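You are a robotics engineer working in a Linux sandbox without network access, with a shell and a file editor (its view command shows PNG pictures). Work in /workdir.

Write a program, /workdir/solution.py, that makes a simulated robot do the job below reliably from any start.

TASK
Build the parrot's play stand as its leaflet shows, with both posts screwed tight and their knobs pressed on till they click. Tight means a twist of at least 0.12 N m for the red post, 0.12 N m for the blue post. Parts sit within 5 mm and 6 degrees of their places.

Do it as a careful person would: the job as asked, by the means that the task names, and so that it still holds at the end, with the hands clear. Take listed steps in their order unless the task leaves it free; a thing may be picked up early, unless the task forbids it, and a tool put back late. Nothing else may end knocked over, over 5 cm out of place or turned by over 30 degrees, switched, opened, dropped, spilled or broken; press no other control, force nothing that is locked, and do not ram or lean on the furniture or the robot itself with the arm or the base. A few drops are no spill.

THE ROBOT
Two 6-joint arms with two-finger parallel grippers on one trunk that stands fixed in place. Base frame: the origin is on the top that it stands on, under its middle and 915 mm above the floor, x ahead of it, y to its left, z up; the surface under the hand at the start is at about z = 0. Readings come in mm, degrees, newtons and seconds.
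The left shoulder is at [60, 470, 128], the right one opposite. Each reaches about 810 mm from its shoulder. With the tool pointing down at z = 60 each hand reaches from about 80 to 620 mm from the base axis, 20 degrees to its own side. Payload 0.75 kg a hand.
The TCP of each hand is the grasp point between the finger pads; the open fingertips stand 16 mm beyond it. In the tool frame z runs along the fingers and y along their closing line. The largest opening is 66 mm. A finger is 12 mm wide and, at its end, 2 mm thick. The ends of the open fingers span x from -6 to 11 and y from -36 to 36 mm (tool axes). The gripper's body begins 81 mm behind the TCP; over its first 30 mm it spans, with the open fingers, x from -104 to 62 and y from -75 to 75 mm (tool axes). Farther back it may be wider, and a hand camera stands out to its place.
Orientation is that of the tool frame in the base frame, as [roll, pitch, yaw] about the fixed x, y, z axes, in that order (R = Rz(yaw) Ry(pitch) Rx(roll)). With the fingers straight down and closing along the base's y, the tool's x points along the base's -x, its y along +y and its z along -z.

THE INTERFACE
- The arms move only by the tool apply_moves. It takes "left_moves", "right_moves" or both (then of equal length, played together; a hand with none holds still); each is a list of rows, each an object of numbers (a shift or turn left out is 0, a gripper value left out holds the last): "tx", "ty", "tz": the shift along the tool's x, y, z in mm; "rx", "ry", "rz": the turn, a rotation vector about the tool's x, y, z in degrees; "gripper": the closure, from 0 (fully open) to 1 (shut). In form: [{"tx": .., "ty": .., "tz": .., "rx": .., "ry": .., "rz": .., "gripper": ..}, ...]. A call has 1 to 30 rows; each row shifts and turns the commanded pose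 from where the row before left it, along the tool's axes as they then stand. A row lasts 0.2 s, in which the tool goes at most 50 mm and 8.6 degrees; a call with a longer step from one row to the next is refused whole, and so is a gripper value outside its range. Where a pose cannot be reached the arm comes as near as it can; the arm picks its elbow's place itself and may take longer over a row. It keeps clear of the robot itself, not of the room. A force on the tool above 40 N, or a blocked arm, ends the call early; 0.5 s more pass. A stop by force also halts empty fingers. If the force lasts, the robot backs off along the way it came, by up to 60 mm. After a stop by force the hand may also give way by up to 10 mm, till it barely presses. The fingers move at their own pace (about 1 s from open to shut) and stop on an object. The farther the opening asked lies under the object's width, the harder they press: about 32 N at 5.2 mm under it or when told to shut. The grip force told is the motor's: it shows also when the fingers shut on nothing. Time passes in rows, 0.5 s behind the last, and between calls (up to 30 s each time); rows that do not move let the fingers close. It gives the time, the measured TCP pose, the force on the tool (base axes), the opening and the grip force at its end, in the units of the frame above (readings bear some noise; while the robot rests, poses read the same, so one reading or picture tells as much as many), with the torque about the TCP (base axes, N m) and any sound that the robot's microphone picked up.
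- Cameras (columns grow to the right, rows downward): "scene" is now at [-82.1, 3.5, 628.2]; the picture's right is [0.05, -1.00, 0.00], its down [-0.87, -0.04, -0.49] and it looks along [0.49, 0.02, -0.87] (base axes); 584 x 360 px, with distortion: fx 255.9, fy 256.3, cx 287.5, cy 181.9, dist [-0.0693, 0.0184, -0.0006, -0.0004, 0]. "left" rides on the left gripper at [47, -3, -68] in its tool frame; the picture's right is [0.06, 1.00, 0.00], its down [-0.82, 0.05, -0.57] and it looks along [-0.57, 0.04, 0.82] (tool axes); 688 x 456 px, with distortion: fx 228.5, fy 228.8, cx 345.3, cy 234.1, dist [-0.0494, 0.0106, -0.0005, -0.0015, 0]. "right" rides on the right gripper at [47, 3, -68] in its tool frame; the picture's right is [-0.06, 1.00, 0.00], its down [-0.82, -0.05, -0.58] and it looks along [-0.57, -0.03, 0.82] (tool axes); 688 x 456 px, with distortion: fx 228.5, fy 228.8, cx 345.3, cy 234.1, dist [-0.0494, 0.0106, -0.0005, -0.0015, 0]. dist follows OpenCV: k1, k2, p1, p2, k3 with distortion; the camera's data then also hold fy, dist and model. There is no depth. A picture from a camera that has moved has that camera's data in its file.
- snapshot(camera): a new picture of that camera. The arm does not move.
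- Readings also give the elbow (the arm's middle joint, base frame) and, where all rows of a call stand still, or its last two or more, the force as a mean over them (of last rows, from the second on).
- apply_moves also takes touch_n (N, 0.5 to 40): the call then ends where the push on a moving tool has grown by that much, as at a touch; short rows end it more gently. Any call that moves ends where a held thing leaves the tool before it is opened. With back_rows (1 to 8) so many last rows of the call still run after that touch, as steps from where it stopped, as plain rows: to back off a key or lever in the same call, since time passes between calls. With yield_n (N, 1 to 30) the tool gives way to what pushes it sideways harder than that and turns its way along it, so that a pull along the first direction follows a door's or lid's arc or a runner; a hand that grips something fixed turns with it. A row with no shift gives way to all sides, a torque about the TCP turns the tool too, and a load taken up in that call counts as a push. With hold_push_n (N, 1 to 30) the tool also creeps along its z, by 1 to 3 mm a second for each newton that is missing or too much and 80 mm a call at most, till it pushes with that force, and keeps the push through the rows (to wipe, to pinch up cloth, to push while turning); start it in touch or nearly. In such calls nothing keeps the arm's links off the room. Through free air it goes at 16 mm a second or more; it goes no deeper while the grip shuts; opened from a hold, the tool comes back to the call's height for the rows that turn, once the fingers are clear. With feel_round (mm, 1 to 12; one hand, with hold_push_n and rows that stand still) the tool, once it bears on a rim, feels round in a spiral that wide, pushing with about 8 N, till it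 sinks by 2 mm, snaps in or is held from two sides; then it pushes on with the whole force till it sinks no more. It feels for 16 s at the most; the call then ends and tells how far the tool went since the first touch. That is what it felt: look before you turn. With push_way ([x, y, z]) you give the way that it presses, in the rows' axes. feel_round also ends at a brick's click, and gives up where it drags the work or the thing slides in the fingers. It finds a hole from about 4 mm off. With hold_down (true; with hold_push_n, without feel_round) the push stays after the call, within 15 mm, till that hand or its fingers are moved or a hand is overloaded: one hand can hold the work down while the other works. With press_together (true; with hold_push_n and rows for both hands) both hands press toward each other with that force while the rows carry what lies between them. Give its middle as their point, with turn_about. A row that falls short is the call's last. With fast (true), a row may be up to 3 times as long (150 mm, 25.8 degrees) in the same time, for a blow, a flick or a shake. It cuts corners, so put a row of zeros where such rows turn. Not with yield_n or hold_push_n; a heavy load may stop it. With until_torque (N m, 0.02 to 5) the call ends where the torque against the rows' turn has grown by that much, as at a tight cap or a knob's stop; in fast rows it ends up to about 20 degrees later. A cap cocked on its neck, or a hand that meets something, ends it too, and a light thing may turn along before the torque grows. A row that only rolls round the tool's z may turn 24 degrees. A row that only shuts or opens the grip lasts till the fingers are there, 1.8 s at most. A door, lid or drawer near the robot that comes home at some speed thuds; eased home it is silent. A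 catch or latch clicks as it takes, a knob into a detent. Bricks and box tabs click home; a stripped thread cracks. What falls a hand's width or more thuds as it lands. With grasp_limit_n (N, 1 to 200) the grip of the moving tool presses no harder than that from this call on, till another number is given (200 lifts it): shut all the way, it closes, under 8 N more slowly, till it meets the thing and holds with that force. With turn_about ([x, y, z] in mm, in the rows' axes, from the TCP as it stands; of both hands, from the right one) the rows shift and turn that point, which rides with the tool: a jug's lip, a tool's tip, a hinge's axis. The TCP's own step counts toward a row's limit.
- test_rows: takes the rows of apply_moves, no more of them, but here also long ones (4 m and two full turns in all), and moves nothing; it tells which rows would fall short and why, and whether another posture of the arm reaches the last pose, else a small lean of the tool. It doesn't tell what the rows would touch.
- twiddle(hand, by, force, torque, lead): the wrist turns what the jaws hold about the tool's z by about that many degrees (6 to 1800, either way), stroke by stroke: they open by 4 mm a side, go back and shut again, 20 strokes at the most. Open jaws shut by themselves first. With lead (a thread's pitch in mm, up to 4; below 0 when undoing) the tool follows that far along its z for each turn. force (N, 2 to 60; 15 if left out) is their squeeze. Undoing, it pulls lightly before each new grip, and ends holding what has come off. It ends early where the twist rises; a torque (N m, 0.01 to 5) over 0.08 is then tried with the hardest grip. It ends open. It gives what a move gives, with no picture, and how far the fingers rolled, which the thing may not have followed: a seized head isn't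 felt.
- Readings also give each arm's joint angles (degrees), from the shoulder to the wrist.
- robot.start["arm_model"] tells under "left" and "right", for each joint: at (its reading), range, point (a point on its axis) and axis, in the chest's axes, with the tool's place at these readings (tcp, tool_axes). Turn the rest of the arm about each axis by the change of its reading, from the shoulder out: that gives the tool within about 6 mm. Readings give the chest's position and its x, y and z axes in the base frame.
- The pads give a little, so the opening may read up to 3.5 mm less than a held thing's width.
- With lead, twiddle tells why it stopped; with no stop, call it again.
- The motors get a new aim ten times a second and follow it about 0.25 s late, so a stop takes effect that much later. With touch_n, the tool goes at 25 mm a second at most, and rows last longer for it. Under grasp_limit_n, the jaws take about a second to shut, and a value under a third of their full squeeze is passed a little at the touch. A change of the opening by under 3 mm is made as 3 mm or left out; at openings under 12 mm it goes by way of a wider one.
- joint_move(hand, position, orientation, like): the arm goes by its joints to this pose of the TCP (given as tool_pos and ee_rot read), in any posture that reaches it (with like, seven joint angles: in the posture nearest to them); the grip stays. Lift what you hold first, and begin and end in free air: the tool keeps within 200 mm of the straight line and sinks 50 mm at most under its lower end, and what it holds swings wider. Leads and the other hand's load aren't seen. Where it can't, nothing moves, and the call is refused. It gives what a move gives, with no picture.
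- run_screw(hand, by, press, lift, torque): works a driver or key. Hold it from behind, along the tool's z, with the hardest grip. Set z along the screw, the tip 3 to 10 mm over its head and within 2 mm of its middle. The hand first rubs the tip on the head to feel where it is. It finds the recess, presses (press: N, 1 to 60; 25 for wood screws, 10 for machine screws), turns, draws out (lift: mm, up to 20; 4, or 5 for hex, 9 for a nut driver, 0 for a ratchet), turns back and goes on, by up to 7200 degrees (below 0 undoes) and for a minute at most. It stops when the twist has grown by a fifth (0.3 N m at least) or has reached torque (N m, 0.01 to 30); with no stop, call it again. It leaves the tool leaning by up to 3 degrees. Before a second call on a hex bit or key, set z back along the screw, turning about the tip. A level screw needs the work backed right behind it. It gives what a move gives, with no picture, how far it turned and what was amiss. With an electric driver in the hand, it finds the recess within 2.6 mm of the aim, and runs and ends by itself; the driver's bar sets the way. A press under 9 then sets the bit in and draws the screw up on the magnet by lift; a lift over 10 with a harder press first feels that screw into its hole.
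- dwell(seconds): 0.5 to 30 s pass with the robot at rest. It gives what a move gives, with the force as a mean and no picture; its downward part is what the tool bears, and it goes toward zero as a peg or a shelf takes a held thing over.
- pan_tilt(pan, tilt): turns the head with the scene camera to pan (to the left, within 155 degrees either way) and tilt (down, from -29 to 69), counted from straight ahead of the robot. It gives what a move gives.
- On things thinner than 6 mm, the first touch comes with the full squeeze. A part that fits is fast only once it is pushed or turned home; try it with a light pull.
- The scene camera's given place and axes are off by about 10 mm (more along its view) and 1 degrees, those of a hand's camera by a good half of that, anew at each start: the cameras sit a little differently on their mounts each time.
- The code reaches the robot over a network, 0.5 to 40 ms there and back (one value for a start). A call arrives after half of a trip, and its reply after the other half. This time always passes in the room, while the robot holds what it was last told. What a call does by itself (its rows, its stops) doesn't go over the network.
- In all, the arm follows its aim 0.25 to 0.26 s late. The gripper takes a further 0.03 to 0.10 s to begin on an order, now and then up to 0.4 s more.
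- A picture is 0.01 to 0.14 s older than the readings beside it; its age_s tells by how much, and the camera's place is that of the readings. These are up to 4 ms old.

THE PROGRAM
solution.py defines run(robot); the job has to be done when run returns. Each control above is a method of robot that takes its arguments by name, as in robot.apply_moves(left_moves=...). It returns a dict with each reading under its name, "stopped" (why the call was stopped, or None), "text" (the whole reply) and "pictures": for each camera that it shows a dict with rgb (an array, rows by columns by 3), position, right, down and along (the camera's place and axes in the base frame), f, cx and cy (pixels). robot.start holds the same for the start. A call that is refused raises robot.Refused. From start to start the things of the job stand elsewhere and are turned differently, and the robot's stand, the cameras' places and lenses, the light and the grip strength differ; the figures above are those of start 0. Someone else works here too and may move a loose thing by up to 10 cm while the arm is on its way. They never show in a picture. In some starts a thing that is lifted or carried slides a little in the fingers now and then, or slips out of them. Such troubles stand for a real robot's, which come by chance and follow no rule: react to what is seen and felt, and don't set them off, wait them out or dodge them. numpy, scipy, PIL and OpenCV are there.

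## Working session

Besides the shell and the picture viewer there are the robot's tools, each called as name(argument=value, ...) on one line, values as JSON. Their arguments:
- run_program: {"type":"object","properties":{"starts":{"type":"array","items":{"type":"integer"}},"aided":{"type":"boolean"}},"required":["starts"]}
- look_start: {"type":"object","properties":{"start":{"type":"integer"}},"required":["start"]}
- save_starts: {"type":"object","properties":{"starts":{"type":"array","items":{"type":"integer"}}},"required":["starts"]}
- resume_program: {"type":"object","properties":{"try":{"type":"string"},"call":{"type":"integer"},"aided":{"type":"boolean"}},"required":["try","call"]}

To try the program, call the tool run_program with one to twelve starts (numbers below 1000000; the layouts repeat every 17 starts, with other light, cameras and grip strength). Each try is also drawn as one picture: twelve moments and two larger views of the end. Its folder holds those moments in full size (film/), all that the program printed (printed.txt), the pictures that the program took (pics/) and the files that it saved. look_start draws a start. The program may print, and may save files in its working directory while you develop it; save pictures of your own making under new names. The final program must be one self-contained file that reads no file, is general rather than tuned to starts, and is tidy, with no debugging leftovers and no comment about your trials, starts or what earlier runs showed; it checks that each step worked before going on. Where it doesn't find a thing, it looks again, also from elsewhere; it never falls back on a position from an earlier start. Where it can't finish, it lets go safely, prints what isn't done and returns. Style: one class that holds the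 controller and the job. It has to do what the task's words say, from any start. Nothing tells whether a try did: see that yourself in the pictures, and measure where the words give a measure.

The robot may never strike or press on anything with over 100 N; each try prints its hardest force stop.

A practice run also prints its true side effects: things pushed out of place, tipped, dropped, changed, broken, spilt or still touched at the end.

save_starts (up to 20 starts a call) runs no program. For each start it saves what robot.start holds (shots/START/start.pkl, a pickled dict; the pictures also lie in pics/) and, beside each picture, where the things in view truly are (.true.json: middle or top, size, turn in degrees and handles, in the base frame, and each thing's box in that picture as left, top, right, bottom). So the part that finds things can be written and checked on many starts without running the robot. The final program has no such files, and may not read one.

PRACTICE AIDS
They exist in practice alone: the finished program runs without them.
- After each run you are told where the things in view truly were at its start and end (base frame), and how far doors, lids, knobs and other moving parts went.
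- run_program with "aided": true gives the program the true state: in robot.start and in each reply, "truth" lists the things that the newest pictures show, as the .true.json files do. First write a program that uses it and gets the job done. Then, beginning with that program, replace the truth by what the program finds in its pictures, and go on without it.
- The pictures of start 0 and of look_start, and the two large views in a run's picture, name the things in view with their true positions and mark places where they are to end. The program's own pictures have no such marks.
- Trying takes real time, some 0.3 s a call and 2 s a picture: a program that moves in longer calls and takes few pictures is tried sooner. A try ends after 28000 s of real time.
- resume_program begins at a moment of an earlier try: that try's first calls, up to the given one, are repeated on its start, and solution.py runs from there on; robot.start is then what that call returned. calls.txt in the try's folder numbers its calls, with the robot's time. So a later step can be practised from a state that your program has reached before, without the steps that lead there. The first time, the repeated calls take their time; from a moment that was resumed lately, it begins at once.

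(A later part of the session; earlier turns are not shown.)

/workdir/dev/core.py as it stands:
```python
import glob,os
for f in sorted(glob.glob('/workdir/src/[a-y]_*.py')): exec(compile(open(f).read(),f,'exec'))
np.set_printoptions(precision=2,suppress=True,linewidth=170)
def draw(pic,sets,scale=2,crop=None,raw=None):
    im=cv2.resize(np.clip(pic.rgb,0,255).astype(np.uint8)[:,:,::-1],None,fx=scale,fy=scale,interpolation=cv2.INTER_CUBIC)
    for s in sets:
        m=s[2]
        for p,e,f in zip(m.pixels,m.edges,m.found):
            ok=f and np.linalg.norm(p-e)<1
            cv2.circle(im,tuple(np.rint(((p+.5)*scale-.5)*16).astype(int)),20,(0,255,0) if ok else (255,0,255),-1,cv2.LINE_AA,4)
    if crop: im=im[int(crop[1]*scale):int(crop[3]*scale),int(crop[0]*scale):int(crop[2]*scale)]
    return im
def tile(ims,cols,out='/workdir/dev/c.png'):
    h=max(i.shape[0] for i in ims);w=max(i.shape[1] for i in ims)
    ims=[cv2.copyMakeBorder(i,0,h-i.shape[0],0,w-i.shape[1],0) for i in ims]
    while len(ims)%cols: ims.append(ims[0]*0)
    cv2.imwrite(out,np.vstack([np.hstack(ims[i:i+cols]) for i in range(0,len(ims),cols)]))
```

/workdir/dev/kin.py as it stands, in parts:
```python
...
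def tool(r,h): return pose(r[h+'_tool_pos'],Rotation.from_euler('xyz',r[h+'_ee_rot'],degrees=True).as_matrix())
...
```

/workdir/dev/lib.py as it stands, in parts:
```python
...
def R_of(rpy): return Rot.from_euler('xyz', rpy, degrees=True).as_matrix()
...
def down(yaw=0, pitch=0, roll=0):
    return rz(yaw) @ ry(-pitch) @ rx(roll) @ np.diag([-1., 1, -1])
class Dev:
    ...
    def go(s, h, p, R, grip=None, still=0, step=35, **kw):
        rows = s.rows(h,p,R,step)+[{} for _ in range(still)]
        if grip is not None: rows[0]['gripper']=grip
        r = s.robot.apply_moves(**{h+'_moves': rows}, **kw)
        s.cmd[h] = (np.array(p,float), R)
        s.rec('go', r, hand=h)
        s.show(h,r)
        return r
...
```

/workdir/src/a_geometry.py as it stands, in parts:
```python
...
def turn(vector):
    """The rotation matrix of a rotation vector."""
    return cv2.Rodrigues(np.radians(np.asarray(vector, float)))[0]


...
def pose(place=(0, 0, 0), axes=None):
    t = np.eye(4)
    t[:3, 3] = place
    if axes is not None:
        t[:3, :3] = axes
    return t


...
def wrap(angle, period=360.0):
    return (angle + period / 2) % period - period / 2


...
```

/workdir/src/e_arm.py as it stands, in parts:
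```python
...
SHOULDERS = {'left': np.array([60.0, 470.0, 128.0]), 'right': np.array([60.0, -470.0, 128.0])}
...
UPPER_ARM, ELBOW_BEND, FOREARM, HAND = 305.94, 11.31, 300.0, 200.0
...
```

```bash
cd /workdir
cat >> src/e_arm.py <<'E'


def joints_for(hand, tool, near=None):
    """The joint angles for a pose of the tool, with the wrist nearest to near; None if it is too far off."""
    wrist = tool[:3, 3] - HAND * tool[:3, 2] - SHOULDERS[hand]
    out, span = np.hypot(wrist[0], wrist[1]), np.linalg.norm(wrist)
    if not 60 < span < UPPER_ARM + FOREARM:
        return None
    upper = np.arctan2(out, wrist[2]) - np.arccos((span ** 2 + UPPER_ARM ** 2 - FOREARM ** 2) / (2 * span * UPPER_ARM))
    fore = np.arctan2(out - UPPER_ARM * np.sin(upper), wrist[2] - UPPER_ARM * np.cos(upper))
    q1, q2, fore = np.degrees(np.arctan2(wrist[1], wrist[0])), np.degrees(upper) - ELBOW_BEND, np.degrees(fore)
    rest = (turn(q1 * Z) @ turn(fore * Y)).T @ tool[:3, :3]
    q4, q5, q6 = np.degrees([np.arctan2(rest[1, 2], rest[0, 2]), np.arccos(np.clip(rest[2, 2], -1, 1)),
                             np.arctan2(rest[2, 1], -rest[2, 0])])
    if abs(wrap(q4 - (0 if near is None else near[3]))) > 90 and near is not None:
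        q4, q5, q6 = wrap(q4 + 180), -q5, wrap(q6 + 180)
    return np.array([q1, q2, fore - q2, q4, q5, q6])
E
sed -i '/^TOOL_AT_ZERO/d' src/e_arm.py
cat > solution.py <<'E'
import sys; sys.path.insert(0,'/workdir/dev')
from lib import *
import core as C
def run(robot):
    sys.stdout=open('out.txt','w')
    d=Dev(robot);h='right'
    def show(tag,r):
        T=C.pose(r[h+'_tool_pos'],R_of(r[h+'_ee_rot']));K=C.pose(*d.cmd[h])
        print(tag,'%.1f'%r['clock'],'err',T[:3,3]-K[:3,3],'dq',C.joints_for(h,K)-C.joints_for(h,T),'F',r[h+'_contact_force'],r[h+'_torque'],r['stopped'] or '')
    d.show=lambda h,r:None
    r=robot.joint_move(hand=h,position=[300,-180,150],orientation=[180,0,180]);d.cmd[h]=(np.array([300,-180,150.]),down());show('jm',r);print(r['text'][-300:])
    for i in range(3): show('dwell',robot.dwell(seconds=3))
    for i in range(4): show('still',d.go(h,*d.cmd[h]))
    for v in ([0,0,-1],[0,0,1],[1,0,0],[0,1,0]):
        for i in range(6): show(str(v),d.go(h,d.cmd[h][0]+2*np.array(v),down()))
    print(robot.test_rows(right_moves=[{'tz':-400}]))
    show('down',d.go(h,[300,-90,70],down(),grip=1,still=4))
    r=d.go(h,[300,-90,20],down(),touch_n=4,step=3);show('touch',r);print(r['text'])
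    d.cmd[h]=(np.array(r[h+'_tool_pos']),R_of(r[h+'_ee_rot']))
    show('dwell',robot.dwell(seconds=1))
    show('up',d.go(h,d.cmd[h][0]+[0,0,30],d.cmd[h][1]))
    for i in range(3): show('dwell',robot.dwell(seconds=3))
    for y in (30,-30): show('side',d.go(h,d.cmd[h][0]+[y,y,y],d.cmd[h][1]))
    sys.stdout.flush()
E
```

```text
(no output)
```

run_program(starts=[2])

```text
start 2: the program ran to its end; ended at 51 s after 42 calls; force stops 0; side effects: none; picture: runs/006_start2/film.png
truly, at the start (base frame, mm): play stand base middle [267.0, -90.0, 18.0], turned -90.0 degrees; ladder side middle [358.0, -378.0, 72.0], turned 4.0 degrees; ladder side middle [418.0, -373.0, 72.0], turned 4.0 degrees; ladder rung middle [254.0, -332.0, 12.0], turned -86.0 degrees; ladder rung middle [259.0, -391.0, 12.0], turned -86.0 degrees; ladder rung middle [264.0, -451.0, 12.0], turned -86.0 degrees; ladder rung middle [268.0, -511.0, 12.0], turned -86.0 degrees; treat cup middle [168.0, 288.0, 22.0], turned -86.0 degrees; treat cup middle [174.0, 199.0, 22.0], turned -86.0 degrees; yellow chew ring middle [408.0, -494.0, 13.0], turned -86.0 degrees; green chew ring middle [259.0, 169.0, 13.0], turned -86.0 degrees; perch middle [268.0, 107.0, 14.0], turned 4.0 degrees; red post middle [341.0, 299.0, 111.0], turned -86.0 degrees; red knob middle [253.0, 304.0, 18.0], turned -86.0 degrees; blue post middle [346.0, 224.0, 111.0], turned -86.0 degrees; blue knob middle [256.0, 242.0, 18.0], turned -86.0 degrees
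truly, at the end (base frame, mm): play stand base middle [267.0, -90.0, 18.0], turned -90.0 degrees; ladder side middle [358.0, -378.0, 72.0], turned 4.0 degrees; ladder side middle [418.0, -373.0, 72.0], turned 4.0 degrees; ladder rung middle [254.0, -332.0, 12.0], turned -86.0 degrees; ladder rung middle [259.0, -391.0, 12.0], turned -86.0 degrees; ladder rung middle [264.0, -451.0, 12.0], turned -86.0 degrees; ladder rung middle [268.0, -511.0, 12.0], turned -86.0 degrees; treat cup middle [168.0, 288.0, 22.0], turned -86.0 degrees; treat cup middle [174.0, 199.0, 22.0], turned -86.0 degrees; yellow chew ring middle [408.0, -494.0, 13.0], turned -86.0 degrees; green chew ring middle [259.0, 169.0, 13.0], turned -86.0 degrees; perch middle [268.0, 107.0, 14.0], turned 4.0 degrees; red post middle [341.0, 299.0, 111.0], turned -86.0 degrees; red knob middle [253.0, 304.0, 18.0], turned -86.0 degrees; blue post middle [346.0, 224.0, 111.0], turned -86.0 degrees; blue knob middle [256.0, 242.0, 18.0], turned -86.0 degrees
```

```bash
cd /workdir && cat runs/006*/out.txt | grep -v "^left_\|^chest\|^head"
```

```text
jm 1.4 err [-0.4 -1.9 -2. ] dq [ 0.16 -0.05 -0.33 -0.04 -0.04  0.47] F [1.7, 0.3, 3.0] [-0.06, -0.01, 0.1] 
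ight_torque: [-0.06, -0.01, 0.1]
right_opening: 66.1
right_finger_force: 0.1
right_joint angles: [50.2, 5.0, 0.0, 99.3, 0.1, 76.2, 49.8]
right_elbow: [115.0, -404.2, 422.1]
dwell 4.9 err [-0.4 -1.8 -3.3] dq [ 0.15 -0.21 -0.38 -0.05  0.03  0.37] F [0.5, -0.6, 2.2] [-0.08, 0.07, 0.08] 
dwell 8.4 err [-0.6 -1.9 -3.8] dq [ 0.14 -0.2  -0.5  -0.05  0.13  0.36] F [0.4, -0.2, 1.8] [-0.07, 0.05, 0.1] 
dwell 11.9 err [-0.7 -1.8 -4.2] dq [ 0.13 -0.31 -0.43 -0.06  0.04  0.34] F [0.6, -0.7, 1.8] [-0.04, 0.05, 0.09] 
still 12.6 err [-0.7 -1.8 -4.2] dq [ 0.13 -0.31 -0.43 -0.06  0.04  0.34] F [0.1, -0.4, 2.3] [-0.06, -0.01, 0.08] 
still 13.3 err [-0.8 -1.8 -4.3] dq [ 0.11 -0.3  -0.46 -0.06  0.06  0.33] F [-0.2, -1.0, 2.0] [-0.03, 0.04, 0.09] 
still 14.0 err [-0.8 -1.8 -4.4] dq [ 0.11 -0.31 -0.47 -0.06  0.08  0.33] F [0.2, -1.2, 0.6] [-0.06, 0.06, 0.09] 
still 14.7 err [-0.8 -1.8 -4.4] dq [ 0.11 -0.31 -0.47 -0.06  0.08  0.33] F [-0.6, -0.8, 0.8] [-0.05, 0.01, 0.07] 
[0, 0, -1] 15.4 err [-0.3 -1.3 -2.3] dq [ 0.11 -0.16 -0.25 -0.04 -0.02  0.32] F [0.1, 0.3, 3.6] [-0.07, 0.07, 0.11] 
[0, 0, -1] 16.1 err [-0.4 -1.2 -2.3] dq [ 0.09 -0.16 -0.24 -0.04 -0.02  0.3 ] F [0.6, 1.3, 3.1] [-0.06, 0.08, 0.05] 
[0, 0, -1] 16.8 err [-0.4 -1.5 -1.8] dq [ 0.15 -0.05 -0.29 -0.11 -0.    0.38] F [0.9, 0.2, 1.5] [-0.06, 0.03, 0.07] 
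[0, 0, -1] 17.5 err [-0.1 -0.8 -2.2] dq [ 0.12 -0.21 -0.17 -0.11  0.03  0.35] F [1.4, -0.1, 3.2] [-0.08, 0.07, 0.07] 
[0, 0, -1] 18.2 err [-0.2 -1.  -2.2] dq [ 0.09 -0.22 -0.15 -0.04 -0.05  0.31] F [0.2, 0.2, 3.4] [-0.07, 0.08, 0.03] 
[0, 0, -1] 19.0 err [-0.1 -0.7 -1.6] dq [ 0.11 -0.19 -0.07 -0.11 -0.09  0.24] F [1.0, 1.2, 3.4] [-0.07, 0.05, 0.02] 
[0, 0, 1] 19.7 err [-0.9 -1.6 -5. ] dq [ 0.08 -0.29 -0.62 -0.05  0.34  0.19] F [-1.1, -1.6, -0.1] [0.09, -0.07, 0.03] 
[0, 0, 1] 20.4 err [-1.6 -2.8 -6.9] dq [ 0.13 -0.4  -0.85 -0.09  0.27  0.26] F [-2.8, -3.6, -0.3] [0.07, -0.06, 0.06] 
[0, 0, 1] 21.1 err [-2.2 -3.7 -8.9] dq [ 0.13 -0.53 -1.08 -0.05  0.27  0.25] F [-2.0, -3.0, -2.4] [0.06, -0.06, 0.08] 
[0, 0, 1] 21.8 err [-1.9 -3.3 -8.8] dq [ 0.13 -0.61 -0.96 -0.05  0.22  0.25] F [-2.5, -3.1, -1.9] [0.08, -0.08, 0.02] 
[0, 0, 1] 22.5 err [ -2.7  -3.8 -10.4] dq [ 0.09 -0.7  -1.16 -0.08  0.24  0.23] F [-1.3, -2.5, -2.8] [0.07, -0.04, 0.04] 
[0, 0, 1] 23.2 err [ -2.6  -3.6 -11.5] dq [ 0.09 -0.78 -1.27 -0.08  0.43  0.22] F [-1.9, -1.6, -4.1] [0.06, -0.09, 0.1] 
[1, 0, 0] 23.9 err [ -3.9  -3.  -10.2] dq [-0.13 -0.56 -1.3  -0.07  0.37 -0.  ] F [-2.5, -2.5, -3.0] [0.08, -0.07, 0.0] 
[1, 0, 0] 24.6 err [-5.2 -2.1 -8.6] dq [-0.38 -0.36 -1.24 -0.05  0.25 -0.25] F [-3.5, -3.7, -2.5] [0.07, -0.09, -0.08] 
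[1, 0, 0] 25.3 err [-5.3 -2.1 -6.9] dq [-0.4  -0.08 -1.26 -0.02  0.28 -0.29] F [-5.2, -5.7, -1.8] [0.06, -0.02, -0.06] 
[1, 0, 0] 26.0 err [-4.  -2.7 -6.5] dq [-0.19 -0.13 -1.12 -0.01  0.18 -0.08] F [-4.4, -4.7, -1.6] [0.1, -0.05, -0.08] 
[1, 0, 0] 26.7 err [-4.7 -2.2 -7.6] dq [-0.28 -0.21 -1.23 -0.09  0.31 -0.15] F [-5.7, -5.3, -2.0] [0.01, 0.0, -0.08] 
[1, 0, 0] 27.4 err [-5.2 -1.4 -7.3] dq [-0.45 -0.2  -1.18 -0.01  0.32 -0.34] F [-5.4, -5.3, -2.3] [0.09, -0.04, -0.1] 
[0, 1, 0] 28.1 err [-3.7 -2.4 -7.4] dq [-0.18 -0.24 -1.14 -0.01  0.32 -0.07] F [-4.8, -6.1, -1.6] [0.06, -0.07, -0.07] 
[0, 1, 0] 28.8 err [-2.9 -3.8 -7.2] dq [ 0.04 -0.13 -1.25 -0.01  0.32  0.15] F [-5.2, -5.9, -2.6] [0.11, -0.06, -0.01] 
[0, 1, 0] 29.5 err [-1.6 -3.9 -7.5] dq [ 0.2  -0.29 -1.1  -0.01  0.32  0.21] F [-4.6, -7.0, -2.1] [0.08, -0.06, 0.07] 
[0, 1, 0] 30.2 err [-1.1 -2.9 -7.5] dq [ 0.16 -0.48 -0.84 -0.01  0.25  0.27] F [-4.1, -4.8, -2.8] [0.04, -0.05, 0.07] 
[0, 1, 0] 30.9 err [-0.5 -3.5 -7.7] dq [ 0.28 -0.47 -0.88 -0.01  0.29  0.39] F [-3.7, -5.6, -1.2] [0.11, -0.09, 0.09] 
[0, 1, 0] 31.6 err [-0.9 -3.4 -7.9] dq [ 0.23 -0.45 -0.96 -0.02  0.34  0.34] F [-4.6, -6.6, -1.7] [0.07, -0.08, 0.13] 
{'stopped': None, 'text': 'right hand would fall short: row 1 (row 1: joint 5 at its end (1 is at the shoulder); short by 178.0 mm and 0.0 degrees; no clear posture reaches the last pose from here)', 'right hand would fall short': 'row 1 (row 1: joint 5 at its end (1 is at the shoulder); short by 178.0 mm and 0.0 degrees; no clear posture reaches the last pose from here)', 'pictures': {}}
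down 33.7 err [-3.  -5.9 -8.2] dq [ 0.08 -0.25 -1.31 -0.    0.25  0.09] F [-3.4, -6.8, 0.1] [-0.02, 0.09, 0.05] 
touch 36.4 err [ 0.  -1.2 21.1] dq [ 0.06  1.79  1.52  0.05 -3.76  0.04] F [0.7, 0.8, 0.2] [0.04, -0.09, 0.09] stopped in row 11 (right hand): the force on the tool changed by as much as was asked; the commanded pose now lies on the row's line, as far along as the tool got
clock: 36.4
right_tool_pos: [300.0, -91.2, 41.1]
right_ee_rot: [-179.6, -0.2, -180.0]
right_contact_force: [0.7, 0.8, 0.2]
right_torque: [0.04, -0.09, 0.09]
right_opening: 0.0
right_finger_force: 26.1
right_joint angles: [57.6, 25.1, 0.0, 91.3, 0.0, 64.1, 57.6]
right_elbow: [156.9, -317.0, 373.9]
right joints allow a turn about the tool's z of: [110.0, -230.0]
stopped in row 11 (right hand): the force on the tool changed by as much as was asked; the commanded pose now lies on the row's line, as far along as the tool got
dwell 37.9 err [-0.9 -1.8  0.2] dq [ 0.04  0.06 -0.06 -0.04 -0.5   0.07] F [-0.3, 0.1, 0.4] [0.1, 0.02, 0.08] 
up 38.6 err [-3.6 -5.9 -9.6] dq [ 0.01 -0.65 -0.95  0.01 -0.28  0.02] F [0.1, -0.1, -3.1] [0.03, -0.13, 0.0] 
dwell 42.1 err [-3.5 -5.6 -8.3] dq [ 0.02 -0.56 -0.84 -0.04 -0.4   0.06] F [0.9, 0.7, -3.2] [0.04, -0.09, 0.03] 
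dwell 45.6 err [-3.5 -5.2 -7.5] dq [-0.02 -0.47 -0.81 -0.01 -0.38  0.  ] F [1.6, 1.9, -3.2] [0.03, -0.1, 0.05] 
dwell 49.1 err [-3.3 -5.  -6.5] dq [ 0.01 -0.39 -0.73 -0.07 -0.46  0.06] F [0.2, 1.1, -3.0] [0.01, -0.08, 0.07] 
side 50.0 err [-5.5 -0.9 -0.4] dq [-0.45  0.3  -0.59 -0.07 -0.35 -0.54] F [-5.4, -7.0, -0.7] [-0.01, -0.05, -0.1] 
side 51.0 err [ 1.8 -1.  -5.5] dq [ 0.27 -1.32  0.99 -0.03 -1.11  0.3 ] F [5.5, 7.4, -0.9] [-0.09, -0.03, 0.1] 
```

```bash
cd /workdir; ls -la . src dev runs; wc -l src/* dev/*.py
```

```text
.:
total 40
drwxr-xr-x  8 agent agent 4096 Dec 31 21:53 .
drwxr-xr-x 22 root  root  4096 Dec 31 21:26 ..
drwxr-xr-x  3 agent agent 4096 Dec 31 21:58 dev
drwxr-xr-x  2 agent agent 4096 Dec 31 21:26 pics
drwxr-xr-x 10 agent agent 4096 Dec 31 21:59 runs
drwxr-xr-x 19 agent agent 4096 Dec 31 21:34 shots
-rw-r--r--  1 agent agent 1365 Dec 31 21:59 solution.py
drwxr-xr-x  2 agent agent 4096 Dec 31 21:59 src
drwxr-xr-x  3 agent agent 4096 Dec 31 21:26 start0

dev:
total 19204
drwxr-xr-x 3 agent agent    4096 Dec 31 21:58 .
drwxr-xr-x 8 agent agent    4096 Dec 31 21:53 ..
drwxr-xr-x 2 agent agent    4096 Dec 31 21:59 __pycache__
-rw-r--r-- 1 agent agent 1676400 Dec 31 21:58 c.png
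-rw-r--r-- 1 agent agent     788 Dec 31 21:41 cam.py
-rw-r--r-- 1 agent agent    1032 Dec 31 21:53 core.py
-rw-r--r-- 1 agent agent    1049 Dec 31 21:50 crop.py
-rw-r--r-- 1 agent agent    7886 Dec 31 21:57 dims.py
-rw-r--r-- 1 agent agent    3028 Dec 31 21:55 fingerfit.py
-rw-r--r-- 1 agent agent     989 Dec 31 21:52 hist.py
-rw-r--r-- 1 agent agent    1408 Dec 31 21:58 kin.py
-rw-r--r-- 1 agent agent     535 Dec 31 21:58 layout.py
-rw-r--r-- 1 agent agent 1898315 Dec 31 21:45 leaf.png
-rw-r--r-- 1 agent agent    2483 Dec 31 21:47 lib.py
-rw-r--r-- 1 agent agent     844 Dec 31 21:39 list.py
-rw-r--r-- 1 agent agent 3421692 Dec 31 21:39 mont0.png
-rw-r--r-- 1 agent agent 3001475 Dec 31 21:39 mont1.png
-rw-r--r-- 1 agent agent  143826 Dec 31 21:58 poses004.pkl
-rw-r--r-- 1 agent agent    2517 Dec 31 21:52 rough.py
-rw-r--r-- 1 agent agent 4366327 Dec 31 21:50 s1.png
-rw-r--r-- 1 agent agent 5075039 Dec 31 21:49 s2.png
-rw-r--r-- 1 agent agent     700 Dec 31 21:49 sheet.py

runs:
total 40
drwxr-xr-x 10 agent agent 4096 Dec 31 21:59 .
drwxr-xr-x  8 agent agent 4096 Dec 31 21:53 ..
drwxr-xr-x  3 agent agent 4096 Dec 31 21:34 002_start1
drwxr-xr-x  4 agent agent 4096 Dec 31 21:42 003_start1
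drwxr-xr-x  4 agent agent 4096 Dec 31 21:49 004_start1
drwxr-xr-x  4 agent agent 4096 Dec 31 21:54 005_start2
drwxr-xr-x  4 agent agent 4096 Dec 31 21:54 005_start3
drwxr-xr-x  4 agent agent 4096 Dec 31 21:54 005_start4
drwxr-xr-x  4 agent agent 4096 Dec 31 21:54 005_start7
drwxr-xr-x  4 agent agent 4096 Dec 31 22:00 006_start2

src:
total 36
drwxr-xr-x 2 agent agent 4096 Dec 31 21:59 .
drwxr-xr-x 8 agent agent 4096 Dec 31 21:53 ..
-rw-r--r-- 1 agent agent 2092 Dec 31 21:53 a_geometry.py
-rw-r--r-- 1 agent agent 6323 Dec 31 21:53 b_shapes.py
-rw-r--r-- 1 agent agent 9467 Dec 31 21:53 d_vision.py
-rw-r--r-- 1 agent agent 2302 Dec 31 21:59 e_arm.py
   83 src/a_geometry.py
  135 src/b_shapes.py
  178 src/d_vision.py
   43 src/e_arm.py
   15 dev/cam.py
   17 dev/core.py
   24 dev/crop.py
  104 dev/dims.py
   57 dev/fingerfit.py
   17 dev/hist.py
   25 dev/kin.py
   10 dev/layout.py
   48 dev/lib.py
   14 dev/list.py
   39 dev/rough.py
   11 dev/sheet.py
  820 total
```

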